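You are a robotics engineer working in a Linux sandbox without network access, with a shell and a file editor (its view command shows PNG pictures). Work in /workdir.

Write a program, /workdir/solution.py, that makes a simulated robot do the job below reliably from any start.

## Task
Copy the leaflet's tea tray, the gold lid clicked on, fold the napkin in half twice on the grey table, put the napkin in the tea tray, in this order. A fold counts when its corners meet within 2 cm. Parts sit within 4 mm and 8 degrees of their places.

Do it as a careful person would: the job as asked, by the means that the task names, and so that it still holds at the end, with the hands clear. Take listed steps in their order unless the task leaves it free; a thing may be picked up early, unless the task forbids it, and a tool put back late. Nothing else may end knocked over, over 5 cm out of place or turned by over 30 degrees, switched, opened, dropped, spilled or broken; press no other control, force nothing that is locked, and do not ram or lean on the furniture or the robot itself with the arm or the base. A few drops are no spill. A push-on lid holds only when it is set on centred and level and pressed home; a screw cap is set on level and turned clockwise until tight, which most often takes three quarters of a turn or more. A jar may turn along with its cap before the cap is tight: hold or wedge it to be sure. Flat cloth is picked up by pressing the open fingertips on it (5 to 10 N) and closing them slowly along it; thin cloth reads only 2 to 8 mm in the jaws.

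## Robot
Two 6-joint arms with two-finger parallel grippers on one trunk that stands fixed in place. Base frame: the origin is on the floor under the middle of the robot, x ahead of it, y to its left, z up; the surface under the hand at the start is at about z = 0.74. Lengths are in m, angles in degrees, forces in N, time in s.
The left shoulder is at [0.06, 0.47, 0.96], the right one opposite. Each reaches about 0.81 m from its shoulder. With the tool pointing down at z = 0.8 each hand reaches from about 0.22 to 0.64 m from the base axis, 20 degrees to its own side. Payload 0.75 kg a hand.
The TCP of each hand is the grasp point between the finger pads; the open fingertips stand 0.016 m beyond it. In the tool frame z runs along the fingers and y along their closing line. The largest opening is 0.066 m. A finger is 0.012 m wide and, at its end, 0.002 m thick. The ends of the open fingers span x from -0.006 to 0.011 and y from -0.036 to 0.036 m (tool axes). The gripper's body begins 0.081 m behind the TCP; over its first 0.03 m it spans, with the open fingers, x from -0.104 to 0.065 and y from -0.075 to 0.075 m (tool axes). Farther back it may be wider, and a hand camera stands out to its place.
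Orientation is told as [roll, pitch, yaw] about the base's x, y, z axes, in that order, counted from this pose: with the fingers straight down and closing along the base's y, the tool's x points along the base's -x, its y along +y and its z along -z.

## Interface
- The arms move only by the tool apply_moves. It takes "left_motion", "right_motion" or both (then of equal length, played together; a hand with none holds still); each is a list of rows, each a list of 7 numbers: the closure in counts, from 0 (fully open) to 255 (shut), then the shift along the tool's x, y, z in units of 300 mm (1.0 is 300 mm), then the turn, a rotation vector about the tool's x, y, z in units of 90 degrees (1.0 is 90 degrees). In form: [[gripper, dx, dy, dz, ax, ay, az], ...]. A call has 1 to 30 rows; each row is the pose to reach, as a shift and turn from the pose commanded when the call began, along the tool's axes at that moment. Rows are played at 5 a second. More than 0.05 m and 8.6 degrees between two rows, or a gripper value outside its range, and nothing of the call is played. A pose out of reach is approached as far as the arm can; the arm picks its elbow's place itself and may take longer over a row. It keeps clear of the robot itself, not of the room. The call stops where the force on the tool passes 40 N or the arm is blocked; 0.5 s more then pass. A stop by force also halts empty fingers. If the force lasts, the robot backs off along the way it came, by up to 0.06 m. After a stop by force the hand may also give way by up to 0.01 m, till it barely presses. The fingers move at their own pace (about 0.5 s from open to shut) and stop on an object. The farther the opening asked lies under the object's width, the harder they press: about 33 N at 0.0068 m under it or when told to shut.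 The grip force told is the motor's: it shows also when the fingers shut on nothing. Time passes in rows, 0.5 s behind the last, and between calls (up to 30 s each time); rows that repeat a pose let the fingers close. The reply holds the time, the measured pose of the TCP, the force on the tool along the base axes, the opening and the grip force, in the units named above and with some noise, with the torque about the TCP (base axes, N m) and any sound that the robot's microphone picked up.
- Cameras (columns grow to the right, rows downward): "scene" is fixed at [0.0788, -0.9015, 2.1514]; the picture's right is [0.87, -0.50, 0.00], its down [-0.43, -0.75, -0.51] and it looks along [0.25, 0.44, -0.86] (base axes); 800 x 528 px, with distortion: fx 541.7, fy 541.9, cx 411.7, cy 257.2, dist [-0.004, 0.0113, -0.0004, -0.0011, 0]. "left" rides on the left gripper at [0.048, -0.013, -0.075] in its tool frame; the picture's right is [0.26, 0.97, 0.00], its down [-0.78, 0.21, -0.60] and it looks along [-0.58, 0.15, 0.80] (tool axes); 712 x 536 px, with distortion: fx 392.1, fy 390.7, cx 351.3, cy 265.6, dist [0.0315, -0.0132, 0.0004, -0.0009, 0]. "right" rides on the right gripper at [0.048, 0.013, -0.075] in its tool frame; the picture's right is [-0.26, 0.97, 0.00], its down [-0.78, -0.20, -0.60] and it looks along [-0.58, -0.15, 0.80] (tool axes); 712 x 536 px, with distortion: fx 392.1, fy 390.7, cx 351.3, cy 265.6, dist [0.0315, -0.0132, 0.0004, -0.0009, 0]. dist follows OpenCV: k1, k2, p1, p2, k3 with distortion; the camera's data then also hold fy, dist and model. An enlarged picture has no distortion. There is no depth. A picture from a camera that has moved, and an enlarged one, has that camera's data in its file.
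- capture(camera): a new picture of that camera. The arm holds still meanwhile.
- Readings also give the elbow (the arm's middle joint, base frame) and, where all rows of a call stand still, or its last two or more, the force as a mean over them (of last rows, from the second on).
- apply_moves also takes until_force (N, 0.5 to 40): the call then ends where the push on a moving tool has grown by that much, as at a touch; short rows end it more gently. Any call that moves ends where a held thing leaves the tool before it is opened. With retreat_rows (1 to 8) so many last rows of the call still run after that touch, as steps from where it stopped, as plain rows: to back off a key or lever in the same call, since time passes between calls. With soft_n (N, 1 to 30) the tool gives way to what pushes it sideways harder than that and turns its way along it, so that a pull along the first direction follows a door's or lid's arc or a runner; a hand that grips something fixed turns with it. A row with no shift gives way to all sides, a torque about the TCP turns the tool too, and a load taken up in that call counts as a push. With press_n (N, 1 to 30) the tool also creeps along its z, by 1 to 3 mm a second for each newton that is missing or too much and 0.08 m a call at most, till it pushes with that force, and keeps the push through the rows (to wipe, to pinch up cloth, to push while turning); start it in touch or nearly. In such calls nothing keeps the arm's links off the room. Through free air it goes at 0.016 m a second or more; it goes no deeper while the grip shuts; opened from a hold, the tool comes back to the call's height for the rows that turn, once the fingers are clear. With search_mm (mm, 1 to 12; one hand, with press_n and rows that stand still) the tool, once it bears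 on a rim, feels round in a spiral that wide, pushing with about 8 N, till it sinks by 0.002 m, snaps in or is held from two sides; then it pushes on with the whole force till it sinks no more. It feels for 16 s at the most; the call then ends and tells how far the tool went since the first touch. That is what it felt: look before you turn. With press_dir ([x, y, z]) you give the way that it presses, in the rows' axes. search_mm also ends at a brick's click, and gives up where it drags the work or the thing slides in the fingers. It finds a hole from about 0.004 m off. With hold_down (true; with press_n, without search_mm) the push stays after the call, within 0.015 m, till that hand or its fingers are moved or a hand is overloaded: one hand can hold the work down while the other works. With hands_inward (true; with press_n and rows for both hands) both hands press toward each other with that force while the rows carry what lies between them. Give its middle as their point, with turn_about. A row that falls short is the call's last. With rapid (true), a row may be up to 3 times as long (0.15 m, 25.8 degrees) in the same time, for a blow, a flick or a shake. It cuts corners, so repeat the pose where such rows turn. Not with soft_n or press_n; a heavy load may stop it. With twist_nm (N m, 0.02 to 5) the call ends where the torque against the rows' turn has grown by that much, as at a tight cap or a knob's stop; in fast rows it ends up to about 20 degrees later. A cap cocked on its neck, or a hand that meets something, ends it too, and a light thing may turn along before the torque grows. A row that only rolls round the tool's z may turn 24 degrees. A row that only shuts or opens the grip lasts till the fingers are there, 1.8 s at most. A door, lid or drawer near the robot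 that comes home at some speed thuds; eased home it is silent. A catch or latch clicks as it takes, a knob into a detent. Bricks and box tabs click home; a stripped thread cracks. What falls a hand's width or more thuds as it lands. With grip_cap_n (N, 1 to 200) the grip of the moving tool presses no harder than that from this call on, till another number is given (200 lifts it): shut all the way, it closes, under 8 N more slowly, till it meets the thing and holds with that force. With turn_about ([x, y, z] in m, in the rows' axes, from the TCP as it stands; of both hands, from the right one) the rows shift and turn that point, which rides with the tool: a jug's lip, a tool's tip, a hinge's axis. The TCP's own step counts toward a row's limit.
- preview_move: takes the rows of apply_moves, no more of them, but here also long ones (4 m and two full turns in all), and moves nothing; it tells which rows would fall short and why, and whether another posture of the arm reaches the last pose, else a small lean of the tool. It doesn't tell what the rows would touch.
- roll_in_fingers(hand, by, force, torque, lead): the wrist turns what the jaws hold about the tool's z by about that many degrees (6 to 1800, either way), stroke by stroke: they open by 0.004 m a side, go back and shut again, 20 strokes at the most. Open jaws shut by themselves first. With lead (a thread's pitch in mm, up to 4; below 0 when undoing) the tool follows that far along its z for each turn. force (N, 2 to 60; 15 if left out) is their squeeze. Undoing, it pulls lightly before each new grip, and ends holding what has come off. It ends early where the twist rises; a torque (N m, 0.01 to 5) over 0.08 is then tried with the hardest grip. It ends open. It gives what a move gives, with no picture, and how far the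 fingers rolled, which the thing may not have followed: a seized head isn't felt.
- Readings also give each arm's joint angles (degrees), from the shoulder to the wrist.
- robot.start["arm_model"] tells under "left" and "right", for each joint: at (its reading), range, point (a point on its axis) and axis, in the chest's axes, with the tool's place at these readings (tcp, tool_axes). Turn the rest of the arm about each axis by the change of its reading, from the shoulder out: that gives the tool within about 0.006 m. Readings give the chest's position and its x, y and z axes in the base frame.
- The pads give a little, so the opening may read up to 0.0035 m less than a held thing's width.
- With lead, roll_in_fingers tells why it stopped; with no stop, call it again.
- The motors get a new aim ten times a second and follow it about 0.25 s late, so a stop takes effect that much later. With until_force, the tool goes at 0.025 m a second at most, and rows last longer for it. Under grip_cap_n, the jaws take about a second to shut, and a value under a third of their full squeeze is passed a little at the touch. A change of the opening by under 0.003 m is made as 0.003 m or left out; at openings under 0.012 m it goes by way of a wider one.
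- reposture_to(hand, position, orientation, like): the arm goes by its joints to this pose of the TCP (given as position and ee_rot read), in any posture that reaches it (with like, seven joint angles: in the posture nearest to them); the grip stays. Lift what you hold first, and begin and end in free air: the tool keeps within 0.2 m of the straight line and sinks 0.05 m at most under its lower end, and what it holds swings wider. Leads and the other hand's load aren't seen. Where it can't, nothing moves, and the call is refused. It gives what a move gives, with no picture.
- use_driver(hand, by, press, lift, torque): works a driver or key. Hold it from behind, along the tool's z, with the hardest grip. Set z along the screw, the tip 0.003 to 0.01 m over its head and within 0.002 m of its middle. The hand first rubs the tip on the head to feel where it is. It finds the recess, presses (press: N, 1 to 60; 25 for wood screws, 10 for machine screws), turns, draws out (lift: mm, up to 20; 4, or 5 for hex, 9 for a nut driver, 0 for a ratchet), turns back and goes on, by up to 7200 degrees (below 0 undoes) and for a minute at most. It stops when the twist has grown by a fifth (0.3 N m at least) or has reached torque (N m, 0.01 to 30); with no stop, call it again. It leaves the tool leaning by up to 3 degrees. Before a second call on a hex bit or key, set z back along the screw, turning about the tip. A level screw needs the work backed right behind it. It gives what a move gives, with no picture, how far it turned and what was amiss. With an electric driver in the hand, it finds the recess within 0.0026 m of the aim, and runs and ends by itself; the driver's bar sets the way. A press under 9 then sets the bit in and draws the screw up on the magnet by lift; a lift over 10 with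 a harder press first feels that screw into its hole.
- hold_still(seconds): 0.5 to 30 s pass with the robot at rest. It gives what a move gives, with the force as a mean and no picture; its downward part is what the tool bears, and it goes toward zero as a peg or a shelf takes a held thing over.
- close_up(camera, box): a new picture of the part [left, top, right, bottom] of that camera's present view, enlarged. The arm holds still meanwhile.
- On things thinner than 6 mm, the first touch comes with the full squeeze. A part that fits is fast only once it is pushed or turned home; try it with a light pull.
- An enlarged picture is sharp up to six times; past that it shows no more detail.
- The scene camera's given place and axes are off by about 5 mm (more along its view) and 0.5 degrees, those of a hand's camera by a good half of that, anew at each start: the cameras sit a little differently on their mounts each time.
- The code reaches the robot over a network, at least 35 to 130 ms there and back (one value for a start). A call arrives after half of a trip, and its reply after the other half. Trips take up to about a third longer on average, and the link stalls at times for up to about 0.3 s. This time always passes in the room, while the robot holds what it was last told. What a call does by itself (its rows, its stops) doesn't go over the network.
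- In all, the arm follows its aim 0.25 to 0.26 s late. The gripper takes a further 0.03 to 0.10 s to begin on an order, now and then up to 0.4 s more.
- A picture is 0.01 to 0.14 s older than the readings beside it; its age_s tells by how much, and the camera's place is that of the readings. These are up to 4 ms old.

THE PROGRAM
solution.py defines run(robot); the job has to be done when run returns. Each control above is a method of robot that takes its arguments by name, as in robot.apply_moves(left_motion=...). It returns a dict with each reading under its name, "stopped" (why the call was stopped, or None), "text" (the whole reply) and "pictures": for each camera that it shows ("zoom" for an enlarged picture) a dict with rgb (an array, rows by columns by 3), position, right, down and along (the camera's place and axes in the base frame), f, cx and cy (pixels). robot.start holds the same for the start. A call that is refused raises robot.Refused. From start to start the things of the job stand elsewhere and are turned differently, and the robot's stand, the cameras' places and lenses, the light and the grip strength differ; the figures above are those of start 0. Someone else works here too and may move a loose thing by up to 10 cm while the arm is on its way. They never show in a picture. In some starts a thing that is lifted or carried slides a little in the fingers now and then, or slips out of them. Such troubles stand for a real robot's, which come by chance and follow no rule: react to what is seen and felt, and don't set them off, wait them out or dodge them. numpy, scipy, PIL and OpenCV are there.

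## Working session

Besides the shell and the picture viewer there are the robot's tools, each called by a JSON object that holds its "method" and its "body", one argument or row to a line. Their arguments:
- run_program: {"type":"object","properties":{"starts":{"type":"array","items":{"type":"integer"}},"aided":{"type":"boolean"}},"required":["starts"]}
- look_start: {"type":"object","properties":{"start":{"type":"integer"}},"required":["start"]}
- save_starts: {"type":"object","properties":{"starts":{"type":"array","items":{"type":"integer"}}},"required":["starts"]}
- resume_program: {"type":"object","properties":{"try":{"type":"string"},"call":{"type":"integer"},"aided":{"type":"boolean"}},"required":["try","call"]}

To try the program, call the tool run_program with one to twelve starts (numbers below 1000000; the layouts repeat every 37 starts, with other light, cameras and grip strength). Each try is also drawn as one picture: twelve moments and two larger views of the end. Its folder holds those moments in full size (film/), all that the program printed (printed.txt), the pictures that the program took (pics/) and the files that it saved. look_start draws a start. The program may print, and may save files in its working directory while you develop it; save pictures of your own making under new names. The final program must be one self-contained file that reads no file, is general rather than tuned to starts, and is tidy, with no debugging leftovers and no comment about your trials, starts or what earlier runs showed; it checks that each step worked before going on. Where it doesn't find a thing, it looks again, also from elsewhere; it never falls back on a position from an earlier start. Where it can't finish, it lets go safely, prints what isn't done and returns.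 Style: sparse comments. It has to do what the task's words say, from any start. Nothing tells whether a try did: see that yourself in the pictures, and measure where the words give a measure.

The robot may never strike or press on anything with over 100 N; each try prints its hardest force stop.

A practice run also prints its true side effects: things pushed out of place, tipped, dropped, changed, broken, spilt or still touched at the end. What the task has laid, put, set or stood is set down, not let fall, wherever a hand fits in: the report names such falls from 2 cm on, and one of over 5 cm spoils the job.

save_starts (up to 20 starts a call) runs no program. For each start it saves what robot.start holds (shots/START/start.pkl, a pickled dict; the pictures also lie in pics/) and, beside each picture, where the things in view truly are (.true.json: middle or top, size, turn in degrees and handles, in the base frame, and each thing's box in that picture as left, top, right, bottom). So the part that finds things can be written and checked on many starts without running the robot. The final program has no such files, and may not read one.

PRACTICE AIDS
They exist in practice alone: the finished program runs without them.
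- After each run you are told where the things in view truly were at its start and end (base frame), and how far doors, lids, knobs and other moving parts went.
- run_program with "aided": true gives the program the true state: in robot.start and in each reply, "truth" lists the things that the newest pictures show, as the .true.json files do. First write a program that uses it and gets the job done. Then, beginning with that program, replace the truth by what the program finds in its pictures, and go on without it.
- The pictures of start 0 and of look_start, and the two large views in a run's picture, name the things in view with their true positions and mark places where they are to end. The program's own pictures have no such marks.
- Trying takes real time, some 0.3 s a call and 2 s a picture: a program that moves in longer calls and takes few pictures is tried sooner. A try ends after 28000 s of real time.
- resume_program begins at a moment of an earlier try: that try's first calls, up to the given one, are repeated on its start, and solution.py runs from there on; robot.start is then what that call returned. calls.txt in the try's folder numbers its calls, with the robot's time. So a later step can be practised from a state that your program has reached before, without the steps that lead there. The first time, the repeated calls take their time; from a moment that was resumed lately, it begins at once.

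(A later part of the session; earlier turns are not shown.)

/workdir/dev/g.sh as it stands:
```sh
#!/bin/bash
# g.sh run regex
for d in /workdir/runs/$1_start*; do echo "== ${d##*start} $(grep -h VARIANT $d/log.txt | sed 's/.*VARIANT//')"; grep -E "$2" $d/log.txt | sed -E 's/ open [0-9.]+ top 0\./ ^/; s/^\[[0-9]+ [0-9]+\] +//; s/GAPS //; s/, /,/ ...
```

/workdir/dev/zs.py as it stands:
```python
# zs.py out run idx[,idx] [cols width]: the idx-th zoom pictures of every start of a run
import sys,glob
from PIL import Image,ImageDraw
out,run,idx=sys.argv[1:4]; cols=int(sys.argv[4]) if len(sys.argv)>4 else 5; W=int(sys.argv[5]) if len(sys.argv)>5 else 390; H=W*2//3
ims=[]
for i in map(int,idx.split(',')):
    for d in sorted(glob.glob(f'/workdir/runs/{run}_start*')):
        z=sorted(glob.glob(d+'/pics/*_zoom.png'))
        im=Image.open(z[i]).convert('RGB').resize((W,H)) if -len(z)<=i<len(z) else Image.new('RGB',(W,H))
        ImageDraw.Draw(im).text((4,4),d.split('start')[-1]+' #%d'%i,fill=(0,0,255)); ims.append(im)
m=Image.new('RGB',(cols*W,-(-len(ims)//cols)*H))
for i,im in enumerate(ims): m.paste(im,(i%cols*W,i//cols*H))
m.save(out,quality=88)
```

```bash
cd /workdir && dev/g.sh 029 "VARIANT|FOLD 1|SPUN|edge|pressed (l|r)|shut|2 pinched|2 mid|rel|2 laid|FOLD 2" 170
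```

```text
== 12  op 0.058 e 0.0045 F 11 side 0.017 sweep 0.025 roll 1.5
VARIANT op 0.058 e 0.0045 F 11 side 0.017 sweep 0.025 roll 1.5
FOLD 1 [[3,-8,-1],[5,-8,-1],[-7,-343,0],[-5,-343,0]] ^755
SPUN [[-7,-4,-1],[-8,-6,-1],[-339,-24,0],[-340,-26,0]] ^756
edge right 1.4
edge left 4.6
pressed right A at 7 z 3.2 roll 1.6
pressed left A at 6.9 z 2.9 roll 1.4
shut right B moved [2. 1.] op 0.0017
shut left B moved [ 4. -1.] op 0.0107
2 pinched [[-7,-4,-1],[-11,-7,-1],[-291,-31,0],[-295,-34,0]] ^768
2 mid [[-9,-4,-1],[-74,-63,-76],[-179,-21,75],[-244,-80,0]] ^839
rel [[-5,16,-5],[-79,-47,-81]] [0.0017,0.0107]
2 laid [[-10,-4,-1],[-134,-108,-9],[-77,-11,8],[-201,-115,0]] ^776
FOLD 2 [[-10,-5,-1],[-156,-110,-29],[-54,-11,28],[-200,-116,0]] ^775
SPUN 2 [[1,-12,-1],[63,-175,-25],[-7,-65,24],[55,-228,0]] ^776
pressed right tips [397,-59,743] open 0.056 F [0.1,-0.2,4.5] roll 1.9
== 123  op 0.058 e 0.0045 F 7 side 0.017 sweep 0.025 roll 0.0
VARIANT op 0.058 e 0.0045 F 7 side 0.017 sweep 0.025 roll 0
FOLD 1 [[43,8,0],[8,8,0],[14,-343,0],[-21,-343,0]] ^757
SPUN [[7,-42,0],[8,-7,0],[-342,-35,0],[-341,0,0]] ^757
edge right -0.6
edge left 3.4
pressed right A at 5.3 z 2.5 roll 0.3
pressed left A at 6 z 2.5 roll 0.6
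shut right B moved [-4.  5.] op 0.0062
shut left B moved [-4. -4.] op 0.0025
2 pinched [[11,-43,0],[1,-2,-1],[-290,-44,0],[-300,-3,-1]] ^767
2 mid [[12,-43,0],[1,-6,0],[-184,-38,70],[-195,-1,70]] ^842
rel [[-14,8,-13],[-13,2,-13]] [0.0029,0.0025]
2 laid [[16,-42,0],[2,-7,-1],[-79,-32,4],[-93,3,3]] ^775
FOLD 2 [[16,-42,0],[10,-8,2],[-81,-40,6],[-87,-6,8]] ^783
SPUN 2 [[44,6,0],[10,9,1],[20,-88,8],[-14,-85,9]] ^784
pressed right tips [413,3,743] open 0.0554 F [-3.2,-2.8,8] roll 1.8
== 160  op 0.058 e 0.0045 F 7 side 0.028 sweep 0.0 roll 0.0
VARIANT op 0.058 e 0.0045 F 7 side 0.028 sweep 0 roll 0
FOLD 1 [[6,-10,0],[7,-10,-1],[-11,-343,1],[-10,-343,0]] ^756
SPUN [[-11,-5,0],[-11,-10,-1],[-327,-35,1],[-327,-40,0]] ^758
edge right 1.8
edge left 3.8
pressed right A at 9.3 z 2.6 roll 0
pressed left A at 11 z 2.2 roll 0.5
shut right B moved [ 2. -0.] op 0.0022
shut left B moved [1. 0.] op 0.0025
2 pinched [[-11,-4,0],[-18,3,-2],[-271,-45,2],[-278,-38,0]] ^766
2 mid [[-16,-4,0],[-8,6,-22],[-183,-30,83],[-175,-20,61]] ^845
rel [[-2,14,2],[-10,20,-20]] [0.0022,0.0025]
2 laid [[-17,-4,0],[-16,5,-11],[-87,-18,16],[-86,-9,5]] ^778
FOLD 2 [[-17,-1,0],[-6,-4,0],[-91,-12,4],[-80,-15,4]] ^774
SPUN 2 [[-2,-16,0],[3,-9,0],[-17,-88,4],[-12,-81,4]] ^774
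pressed right tips [400,-22,744] open 0.0558 F [-1,-2.9,4.8] roll 2.1
== 197  op 0.058 e 0.0045 F 11 side 0.017 sweep 0.0 roll 0.0
VARIANT op 0.058 e 0.0045 F 11 side 0.017 sweep 0 roll 0
FOLD 1 [[3,-10,-1],[9,-11,0],[-6,-343,-1],[0,-344,0]] ^757
SPUN [[-10,-4,-1],[-11,-12,0],[-340,-32,-1],[-341,-40,0]] ^756
edge right -0.2
edge left 3.8
pressed right A at 7.8 z 2.6 roll 0.2
pressed left A at 7.3 z 2.6 roll 0.5
shut right B moved [ 1. -0.] op 0.0022
shut left B moved [3. 1.] op 0.0112
2 pinched [[-11,-4,-1],[-13,-5,-1],[-292,-38,-1],[-294,-39,-1]] ^761
2 mid [[-10,-5,-1],[-5,-17,-33],[-179,-27,75],[-174,-39,43]] ^84
rel [[-4,13,-5],[-9,-4,-38]] [0.0022,0.0112]
2 laid [[-12,-5,0],[-29,-23,1],[-68,-15,9],[-85,-33,10]] ^772
FOLD 2 [[-13,-4,0],[-10,-18,5],[-86,-12,4],[-83,-26,9]] ^771
SPUN 2 [[1,-13,0],[12,-16,1],[-11,-81,10],[0,-84,11]] ^771
pressed right tips [401,-27,744] open 0.0555 F [-1.4,-2,5] roll 2.2
== 234  op 0.034 e 0.0045 F 7 side 0.028 sweep 0.025 roll 0.0
VARIANT op 0.034 e 0.0045 F 7 side 0.028 sweep 0.025 roll 0
FOLD 1 [[5,-7,0],[5,-9,-1],[-11,-342,1],[-11,-344,0]] ^756
SPUN [[-7,-5,-1],[-8,-6,-1],[-340,-15,0],[-341,-16,0]] ^756
edge right 1
edge left 4.2
pressed right A at 8.1 z 2.8 roll 0.2
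pressed left A at 6.2 z 2.2 roll 0.3
shut right B moved [-1. -0.] op 0
shut left B moved [-0. -0.] op 0.0019
2 pinched [[-8,-5,-1],[-17,8,0],[-319,-30,-1],[-328,-17,0]] ^758
2 mid [[-8,-5,-1],[-149,8,-76],[-182,-17,75],[-323,-4,0]] ^832
rel [[-7,21,-4],[-156,29,-80]] [0,0.0019]
2 laid [[-25,1,0],[-260,21,-4],[-74,1,9],[-309,21,5]] ^778
FOLD 2 [[-25,1,0],[-296,35,-38],[-22,0,38],[-293,34,0]] ^78
SPUN 2 [[-6,-24,0],[-120,-270,-36],[7,-21,38],[-107,-267,2]] ^779
pressed right tips [329,-70,745] open 0.0557 F [-0.5,0.2,7.2] roll 2.1
== 271  op 0.058 e 0.0045 F 11 side 0.028 sweep 0.025 roll 0.0
VARIANT op 0.058 e 0.0045 F 11 side 0.028 sweep 0.025 roll 0
FOLD 1 [[10,-8,0],[9,-8,0],[-10,-343,0],[-11,-343,0]] ^757
SPUN [[-7,-7,0],[-9,-11,0],[-326,-26,0],[-328,-30,0]] ^761
edge right 1.4
edge left 4.2
pressed right A at 13.7 z 2.5 roll 0.3
pressed left A at 12.6 z 2.7 roll -0
shut right B moved [2. 0.] op 0.0025
shut left B moved [3. 1.] op 0.002
2 pinched [[0,-20,0],[-21,-9,0],[-262,-42,5],[-283,-31,5]] ^766
2 mid [[-1,-20,0],[-59,-64,-83],[-168,-29,83],[-226,-73,0]] ^844
rel [[-2,27,3],[-61,-37,-80]] [0.0022,0.002]
2 laid [[-1,-18,0],[-74,-51,7],[-73,-20,17],[-146,-53,24]] ^782
FOLD 2 [[-2,-19,0],[-75,-44,0],[-61,-16,11],[-134,-41,11]] ^765
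SPUN 2 [[19,-6,0],[13,-76,1],[-4,-69,10],[-10,-139,11]] ^763
pressed right tips [406,-18,743] open 0.056 F [0.2,-0.1,6.4] roll 2
== 308  op 0.058 e 0.0045 F 11 side 0.017 sweep 0.0 roll 1.5
VARIANT op 0.058 e 0.0045 F 11 side 0.017 sweep 0 roll 1.5
FOLD 1 [[5,-7,-1],[6,-9,0],[-7,-342,-1],[-6,-344,0]] ^755
SPUN [[-8,-5,-1],[-8,-7,0],[-341,-18,-1],[-341,-20,0]] ^755
edge right 0.2
edge left 2.2
pressed right A at 7.1 z 3.2 roll 1.8
pressed left A at 7 z 3 roll 1.4
shut right B moved [4. 2.] op 0.0018
shut left B moved [ 4. -1.] op 0.0112
2 pinched [[-7,-6,0],[-9,-8,-1],[-292,-28,1],[-294,-30,0]] ^77
2 mid [[-8,-6,0],[-106,-102,-77],[-182,-20,77],[-280,-116,0]] ^839
rel [[-7,16,-5],[-113,-86,-82]] [0.0018,0.0115]
2 laid [[-9,-6,0],[-136,-119,-10],[-76,-12,10],[-203,-125,0]] ^778
FOLD 2 [[-10,-5,0],[-135,-103,-4],[-90,-18,4],[-215,-116,0]] ^777
SPUN 2 [[3,-11,0],[65,-161,-5],[-2,-90,5],[60,-240,0]] ^777
pressed right tips [369,-58,744] open 0.0562 F [0.7,2.1,6.7] roll 2.2
== 345  op 0.058 e 0.0045 F 11 side 0.028 sweep 0.025 roll 1.5
VARIANT op 0.058 e 0.0045 F 11 side 0.028 sweep 0.025 roll 1.5
FOLD 1 [[2,-8,-1],[3,-8,0],[-8,-344,-1],[-7,-344,0]] ^755
SPUN [[-7,-3,-1],[-7,-3,-1],[-338,-40,0],[-338,-40,0]] ^756
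edge right 2.6
edge left 3.4
pressed right A at 8.9 z 3.2 roll 1.6
pressed left A at 7.4 z 3.3 roll 1.3
shut right B moved [ 3. -0.] op 0.0081
shut left B moved [4. 1.] op 0.0104
2 pinched [[-9,-3,-1],[-2,2,-2],[-301,-43,0],[-294,-38,-1]] ^768
2 mid [[-8,-4,-1],[2,0,-8],[-181,-23,70],[-171,-19,63]] ^841
rel [[-10,25,-9],[-8,25,-17]] [0.0065,0.003]
2 laid [[-9,-4,-1],[1,1,-7],[-77,-17,11],[-67,-12,5]] ^779
FOLD 2 [[-9,-4,0],[-3,-6,-9],[-63,-10,12],[-57,-12,3]] ^775
SPUN 2 [[3,-9,0],[5,-9,-9],[-11,-57,13],[-9,-57,4]] ^775
pressed right tips [397,-3,744] open 0.056 F [-1.2,1.3,10.2] roll 2
== 49  op 0.058 e 0.0045 F 7 side 0.017 sweep 0.0 roll 0.0
VARIANT op 0.058 e 0.0045 F 7 side 0.017 sweep 0 roll 0
FOLD 1 [[4,-8,0],[2,-8,-1],[-6,-343,1],[-8,-343,0]] ^756
SPUN [[-7,-5,-1],[-9,-4,-1],[-339,-27,0],[-341,-26,0]] ^76
edge right -0.2
edge left 4.2
pressed right A at 6.1 z 2 roll 0
pressed left A at 6 z 1.9 roll 0
shut right B moved [-6.  6.] op 0.0018
shut left B moved [ 1. -2.] op 0.0121
2 pinched [[-8,-5,-1],[-10,-2,-1],[-298,-24,0],[-300,-21,0]] ^767
2 mid [[-7,-5,0],[-56,-78,-77],[-190,-20,77],[-239,-93,0]] ^841
rel [[-7,17,-6],[-63,-61,-83]] [0.0018,0.0121]
2 laid [[-7,-6,0],[-101,-72,3],[-82,-17,8],[-176,-83,11]] ^775
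FOLD 2 [[-8,-5,0],[-90,-55,1],[-100,-25,2],[-182,-75,3]] ^769
SPUN 2 [[4,-9,0],[27,-107,-3],[-2,-101,3],[21,-199,0]] ^775
pressed right tips [398,-26,750] open 0.0559 F [-1.6,-0.7,8.9] roll 2.7
== 86  op 0.058 e 0.0045 F 7 side 0.017 sweep 0.0 roll 0.0
VARIANT op 0.058 e 0.0045 F 7 side 0.017 sweep 0 roll 0
FOLD 1 [[7,-8,0],[7,-10,0],[-13,-342,0],[-13,-344,0]] ^756
SPUN [[-8,-7,0],[-10,-9,-1],[-324,-22,1],[-326,-24,0]] ^762
edge right 2
edge left 6.6
pressed right A at 6.6 z 2.6 roll 0.3
pressed left A at 6.3 z 2.3 roll 0.4
shut right B moved [2. 4.] op 0.0024
shut left B moved [ 8. -0.] op 0.0112
2 pinched [[-9,-5,0],[-9,-5,-1],[-286,-19,1],[-286,-19,0]] ^762
2 mid [[-8,-5,0],[2,-10,-17],[-190,-12,76],[-180,-17,59]] ^838
rel [[-7,16,-5],[-5,6,-22]] [0.0024,0.0112]
2 laid [[-11,-6,0],[-10,-11,-5],[-92,-4,8],[-91,-9,3]] ^774
FOLD 2 [[-11,-5,0],[0,-9,-1],[-103,-2,5],[-92,-6,4]] ^771
SPUN 2 [[2,-12,0],[9,-8,-2],[-25,-83,9],[-18,-79,7]] ^783
pressed right tips [400,-18,744] open 0.0558 F [-0.7,-0.8,7.2] roll 2.5
```

```bash
cd /workdir && python dev/zs.py dev/n039.jpg 029 1,2,3 6 300
```

```text
(no output)
```

View /workdir/dev/n039.jpg

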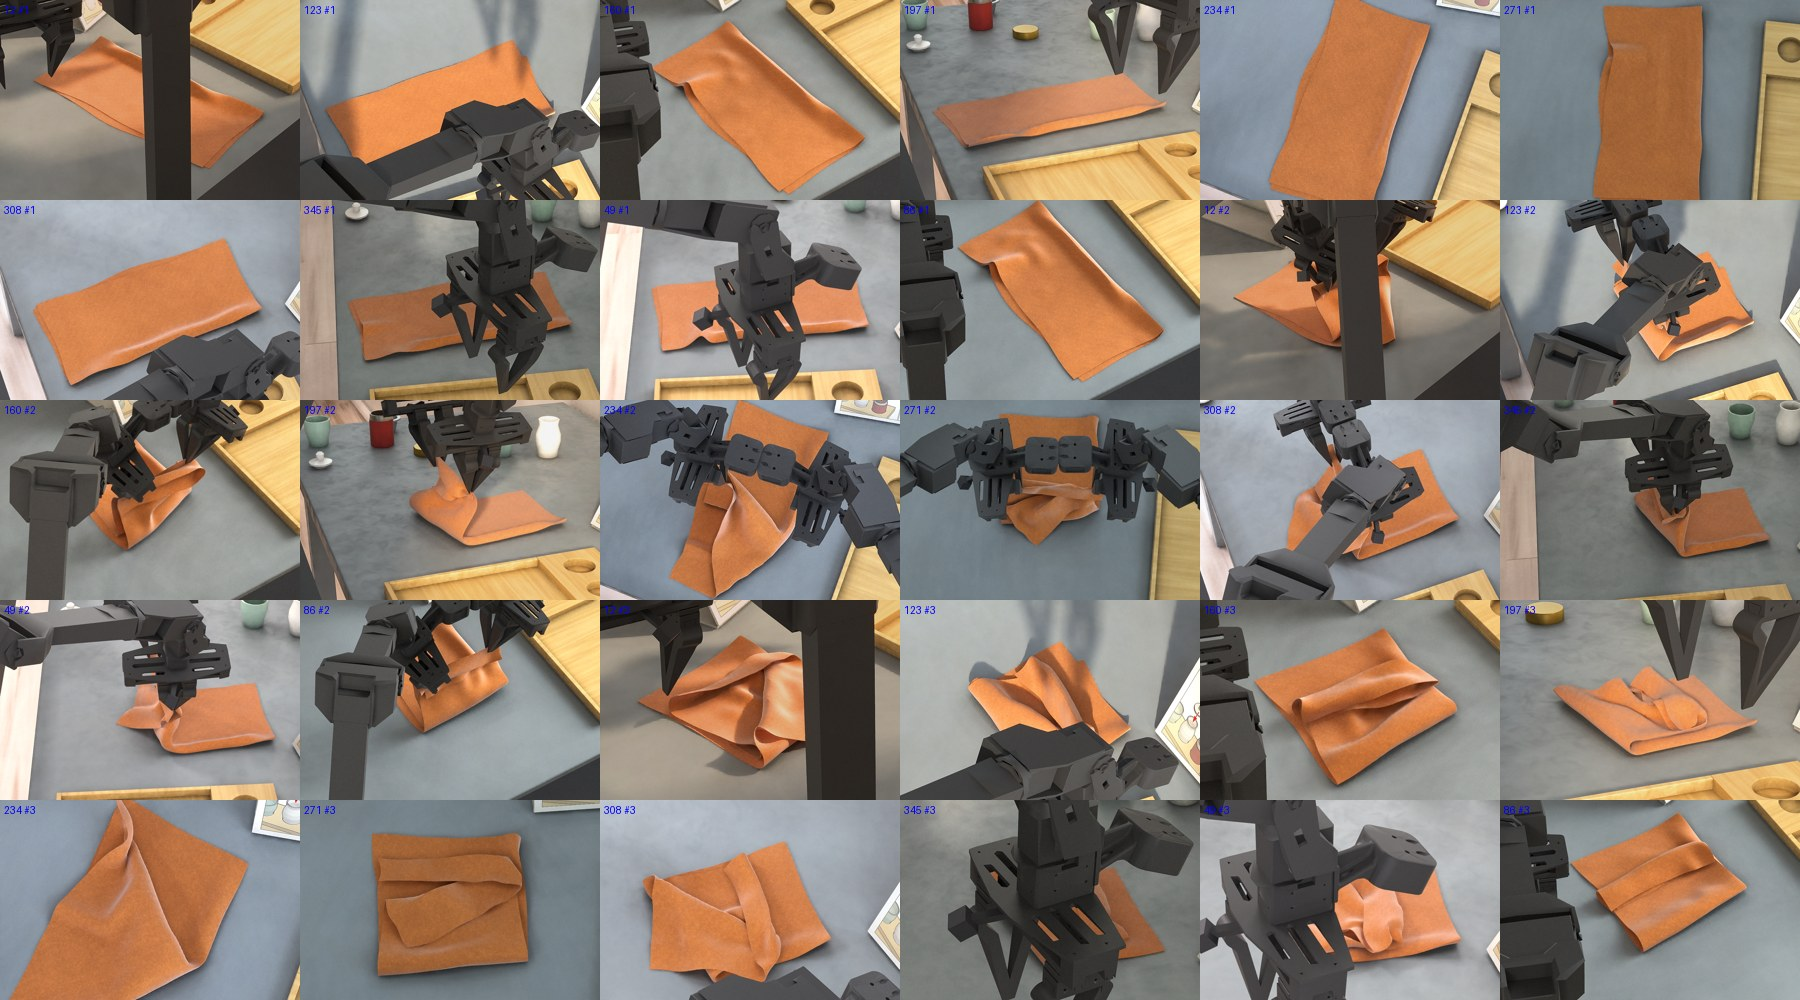

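```bash
cd /workdir && dev/g.sh 026 "VARIANT|FOLD 1|  pinched.*GAPS|2 hang|2 laid|FOLD 2|END" 150 | grep -v VARIANT
```

```text
== 12  speed 0.05 depth 0.034 roll 2.5
pinched [[298,-9,0],[299,-9,0],[-5,-344,0],[-4,-344,0]] ^757
FOLD 1 [[3,-8,-1],[4,-9,-1],[-9,-342,0],[-8,-343,0]] ^756
pinched [[0,-6,-1],[0,-3,0],[-1,-304,-1],[-1,-301,0]] ^779
2 hang [[16,-3,-10],[4,4,-2],[29,-35,-11],[17,-28,-3]] ^927
2 laid [[20,6,0],[7,8,0],[33,-15,0],[20,-13,0]] ^778
FOLD 2 [[21,5,0],[7,8,0],[34,-15,0],[20,-12,0]] ^765
END [[24,14,0],[8,7,0],[37,-5,0],[21,-12,0]] ^77
== 123  speed 0.03 depth 0.045 roll 4.0
pinched [[296,-7,0],[301,-7,0],[-3,-344,0],[2,-344,0]] ^757
FOLD 1 [[2,-8,-1],[6,-8,0],[-10,-344,-1],[-6,-344,0]] ^754
pinched [[5,-5,0],[2,-3,0],[-8,-304,0],[-11,-302,0]] ^769
2 hang [[14,-2,-8],[0,1,-6],[18,-38,-3],[4,-35,-1]] ^922
2 laid [[13,4,-1],[-5,13,0],[23,-13,-2],[5,-4,-1]] ^779
FOLD 2 [[13,3,-1],[-5,13,1],[23,-13,-3],[5,-3,-1]] ^782
END [[23,13,1],[0,13,0],[28,-1,0],[5,-1,-1]] ^772
== 160  speed 0.014 depth 0.034 roll 4.0
pinched [[297,-9,0],[300,-9,0],[-6,-344,0],[-3,-344,0]] ^757
FOLD 1 [[1,-8,-1],[4,-8,-1],[-11,-344,0],[-8,-344,0]] ^755
pinched [[1,-8,-1],[3,-5,0],[-8,-303,-1],[-6,-300,0]] ^773
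2 hang [[4,-3,5],[10,8,-14],[6,-41,13],[12,-30,-6]] ^922
2 laid [[1,-20,0],[11,57,0],[5,-84,0],[15,-7,0]] ^775
FOLD 2 [[-2,-20,0],[11,56,0],[2,-82,0],[15,-6,0]] ^769
END [[9,0,0],[13,30,0],[11,-32,0],[15,-2,0]] ^776
== 197  speed 0.03 depth 0.034 roll 0.0
pinched [[301,-7,0],[299,-7,0],[-1,-344,0],[-3,-344,0]] ^757
FOLD 1 [[2,-7,-1],[5,-8,0],[-12,-343,-1],[-9,-344,0]] ^755
pinched [[-3,-14,0],[3,-5,0],[-8,-313,0],[-2,-304,0]] ^783
2 hang [[4,-6,2],[-8,5,1],[5,-23,-6],[-7,-12,-7]] ^918
2 laid [[7,-5,-1],[-11,8,1],[16,-16,-2],[-2,-3,0]] ^776
FOLD 2 [[5,-8,0],[-10,8,1],[14,-19,-1],[-1,-3,0]] ^768
END [[15,10,-1],[-8,3,1],[22,6,-2],[-1,-1,0]] ^779
== 234  speed 0.05 depth 0.034 roll 4.0
pinched [[297,-7,0],[300,-7,0],[-4,-344,0],[-1,-344,0]] ^757
FOLD 1 [[2,-9,-1],[7,-9,0],[-6,-344,-1],[-1,-344,0]] ^756
pinched [[3,-9,-1],[6,-8,0],[2,-302,-1],[5,-301,0]] ^784
2 hang [[10,0,-7],[1,-1,-12],[14,-32,3],[5,-33,-2]] ^921
2 laid [[15,0,0],[-6,18,1],[27,-20,-1],[6,-2,0]] ^782
FOLD 2 [[15,1,0],[-6,18,1],[27,-19,-1],[6,-2,0]] ^775
END [[52,70,-18],[-3,18,0],[62,51,-19],[7,-1,-1]] ^774
== 271  speed 0.014 depth 0.034 roll 0.0
pinched [[296,-10,0],[300,-10,0],[-7,-344,0],[-3,-344,0]] ^757
FOLD 1 [[5,-8,0],[5,-8,0],[-13,-343,0],[-13,-343,0]] ^755
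pinched [[-1,-10,0],[2,-4,0],[-9,-310,0],[-6,-304,0]] ^776
2 hang [[7,-2,2],[-7,6,0],[26,-53,-7],[12,-45,-9]] ^918
2 laid [[7,-5,1],[0,17,-1],[23,-51,0],[16,-29,-2]] ^773
FOLD 2 [[7,-6,2],[0,18,0],[23,-53,0],[16,-29,-2]] ^765
END [[22,9,0],[2,9,1],[36,-4,-1],[16,-4,0]] ^774
== 308  speed 0.05 depth 0.04 roll 4.0
pinched [[299,-8,0],[300,-8,0],[-3,-344,0],[-2,-344,0]] ^757
FOLD 1 [[5,-8,0],[6,-9,0],[-8,-343,0],[-7,-344,0]] ^755
pinched [[5,-7,0],[4,-6,0],[-4,-302,0],[-5,-301,0]] ^783
2 hang [[11,-1,-6],[6,0,-13],[10,-30,5],[5,-29,-2]] ^922
2 laid [[12,2,0],[3,18,0],[14,-17,-1],[5,-1,-1]] ^778
FOLD 2 [[12,2,-1],[3,19,0],[14,-17,-2],[5,0,-1]] ^774
END [[13,15,-1],[4,18,0],[15,-4,-2],[6,-1,-1]] ^779
== 345  speed 0.08 depth 0.045 roll 4.0
pinched [[297,-9,0],[300,-9,0],[-5,-344,0],[-2,-344,0]] ^757
FOLD 1 [[6,-10,0],[6,-9,-1],[-4,-344,1],[-4,-343,0]] ^757
pinched [[6,-7,0],[2,-7,-1],[-3,-303,1],[-7,-303,0]] ^766
2 hang [[20,-6,-7],[1,0,-11],[11,-16,3],[-8,-10,-1]] ^922
2 laid [[18,1,1],[7,31,0],[9,-30,0],[-2,0,-1]] ^777
FOLD 2 [[17,1,1],[7,30,0],[9,-29,0],[-1,0,-1]] ^766
END [[28,12,1],[12,20,0],[8,-5,0],[-8,3,-1]] ^777
== 49  speed 0.05 depth 0.04 roll 2.5
pinched [[300,-5,0],[298,-5,0],[3,-344,0],[1,-344,0]] ^758
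FOLD 1 [[4,-9,-1],[2,-9,-1],[-5,-343,0],[-7,-343,0]] ^756
pinched [[-4,-13,0],[0,-4,-1],[-8,-310,1],[-4,-301,0]] ^79
2 hang [[20,-4,-2],[7,3,0],[9,-45,-7],[-4,-38,-5]] ^92
2 laid [[17,-4,1],[1,5,0],[23,-9,0],[7,0,-1]] ^772
FOLD 2 [[16,-4,1],[1,5,0],[23,-9,0],[8,0,-1]] ^772
END [[23,18,1],[2,2,0],[27,16,0],[6,0,-1]] ^774
== 86  speed 0.08 depth 0.045 roll 2.5
pinched [[300,-6,0],[299,-6,0],[0,-344,0],[-1,-344,0]] ^757
FOLD 1 [[3,-8,-1],[5,-9,-1],[-9,-343,0],[-7,-344,0]] ^755
pinched [[7,-3,0],[2,-1,0],[-3,-304,0],[-8,-302,0]] ^765
2 hang [[20,0,-7],[-1,7,-6],[16,-36,-4],[-5,-29,-3]] ^917
2 laid [[18,3,1],[3,13,0],[13,-10,0],[-2,0,-1]] ^776
FOLD 2 [[18,2,1],[3,13,0],[13,-11,0],[-2,0,-1]] ^772
END [[25,7,1],[6,9,0],[17,-1,0],[-2,1,-1]] ^777
```

```bash
cd /workdir && diff <(sed -n '/^def main/,/^def transfer/p' dev/t_t.py) <(sed -n '/^def main/,/^def transfer/p' dev/t_v.py) | cut -c1-260; python dev/zs.py dev/n040.jpg 026 1,2 5 380
```

```text
3,7c3,7
<     rng=np.random.default_rng(int(abs(robot.start['pictures'].get('scene',{'position':[.1]})['position'][0])*1e4)+7)
<     lean=33; ninset=.0075; inset=.016; centre=0; sweep2=.02
<     depth=rng.choice([.034,.04,.045]); roll=rng.choice([0,2.5,4]); op=.053
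<     speed=rng.choice([.014,.03,.05,.08])
<     LOG('VARIANT speed',speed,'depth',depth,'roll',roll)
---
>     rng=np.random.default_rng(int(abs(robot.start['pictures'].get('scene',{'position':[.1]})['position'][0])*1e4)+8)
>     lean=33; ninset=.0075; centre=0; sweep2=.02; op=.053; speed=.04
>     inset=rng.choice([.008,.016,.026]); lp=rng.choice([-4,6]); h1=rng.choice([.008,.018,.03])
>     depth=rng.choice([.04,.045]); roll=rng.choice([1.5,2.5])
>     LOG('VARIANT in',inset,'lp',lp,'h1',h1,'depth',depth,'roll',roll)
9,11c9,20
<     P={R:near+u*ninset,L:far-u*inset}; AX={R:hand_axes(hd,lean),L:hand_axes(hd,6)}; LOG('P',[(P[a]*1000).round() for a in arms])
<     for a in (L,R): b.travel(a,(at(P[a],.80)-AX[a]@PINCH,AX[a])); a.resync(); a.look()
<     T=mpinch(robot,P,AX,op,{R:7,L:9},CLOTH_Z+.008); half=norm(T[L]-T[R])/2; mid=(T[L]+T[R])/2
---
>     P={R:near+u*ninset,L:far-u*inset}; AX={R:hand_axes(hd,lean),L:hand_axes(hd,lp)}; LOG('P',[(P[a]*1000).round() for a in arms])
>     for a in (L,R): b.travel(a,(at(P[a],.80)-AX[a]@PINCH,AX[a])); a.resync()
>     T=mpinch(robot,P,AX,op,{R:7,L:9},CLOTH_Z+.008,lift=h1+.002)
>     R.look(); gaps(robot,'2 ruck')
>     for w in (.012,.03,.06): R.set_opening(w)
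>     R.look(); gaps(robot,'2 open')
>     T[R]=T[R]+.017*u; h2=.006+.4*h1
>     go([R],[{R:(at(T[R]-.017*u,R.floor+h1+.025),AX[R])},{R:(at(T[R],R.floor+h1+.025),AX[R])},{R:(at(T[R],R.floor+h2),AX[R])}],.008)
>     R.look()
>     rows=[[float(255*(1-w/.066))]+[0]*6 for w in np.linspace(.06,0,8)]; R.grip=255.; R.note(robot.apply_moves(right_motion=rows))
>     R.look(); say(R,'REGRIP'); gaps(robot,'2 regrip')
>     half=norm(T[L]-T[R])/2; mid=(T[L]+T[R])/2
14c23,25
<     lay(robot,arms,{a:np.array([mid[0]-S[a]*half,-.045]) for a in arms},{R:hand_axes(0,lean),L:hand_axes(0,8)},Y,.225,[(0,.166),(.085,.152),(.125,.125),(.17,.075)],speed,0,'2',sweep=sweep2)
---
>     for i in range(3):
>         ll=rng.choice([2,13]); drift=rng.choice([0,-.03]); dz=rng.choice([0,-.008,.008]); LOG('LAY',i,'lean',ll,'drift',drift,'dz',dz)
>         lay(robot,arms,{a:np.array([mid[0]-S[a]*half+drift/3+(a is L)*.02*np.radians(ll-lp),-.04]) for a in arms},{R:hand_axes(0,lean+2),L:hand_axes(0,ll)},Y,.22,[(0,.166),(.085,.152),(.125,.125),(.17,.07)],speed,0,'2',sweep=sweep2,drift=drift*X,dz={L:dz},re
```

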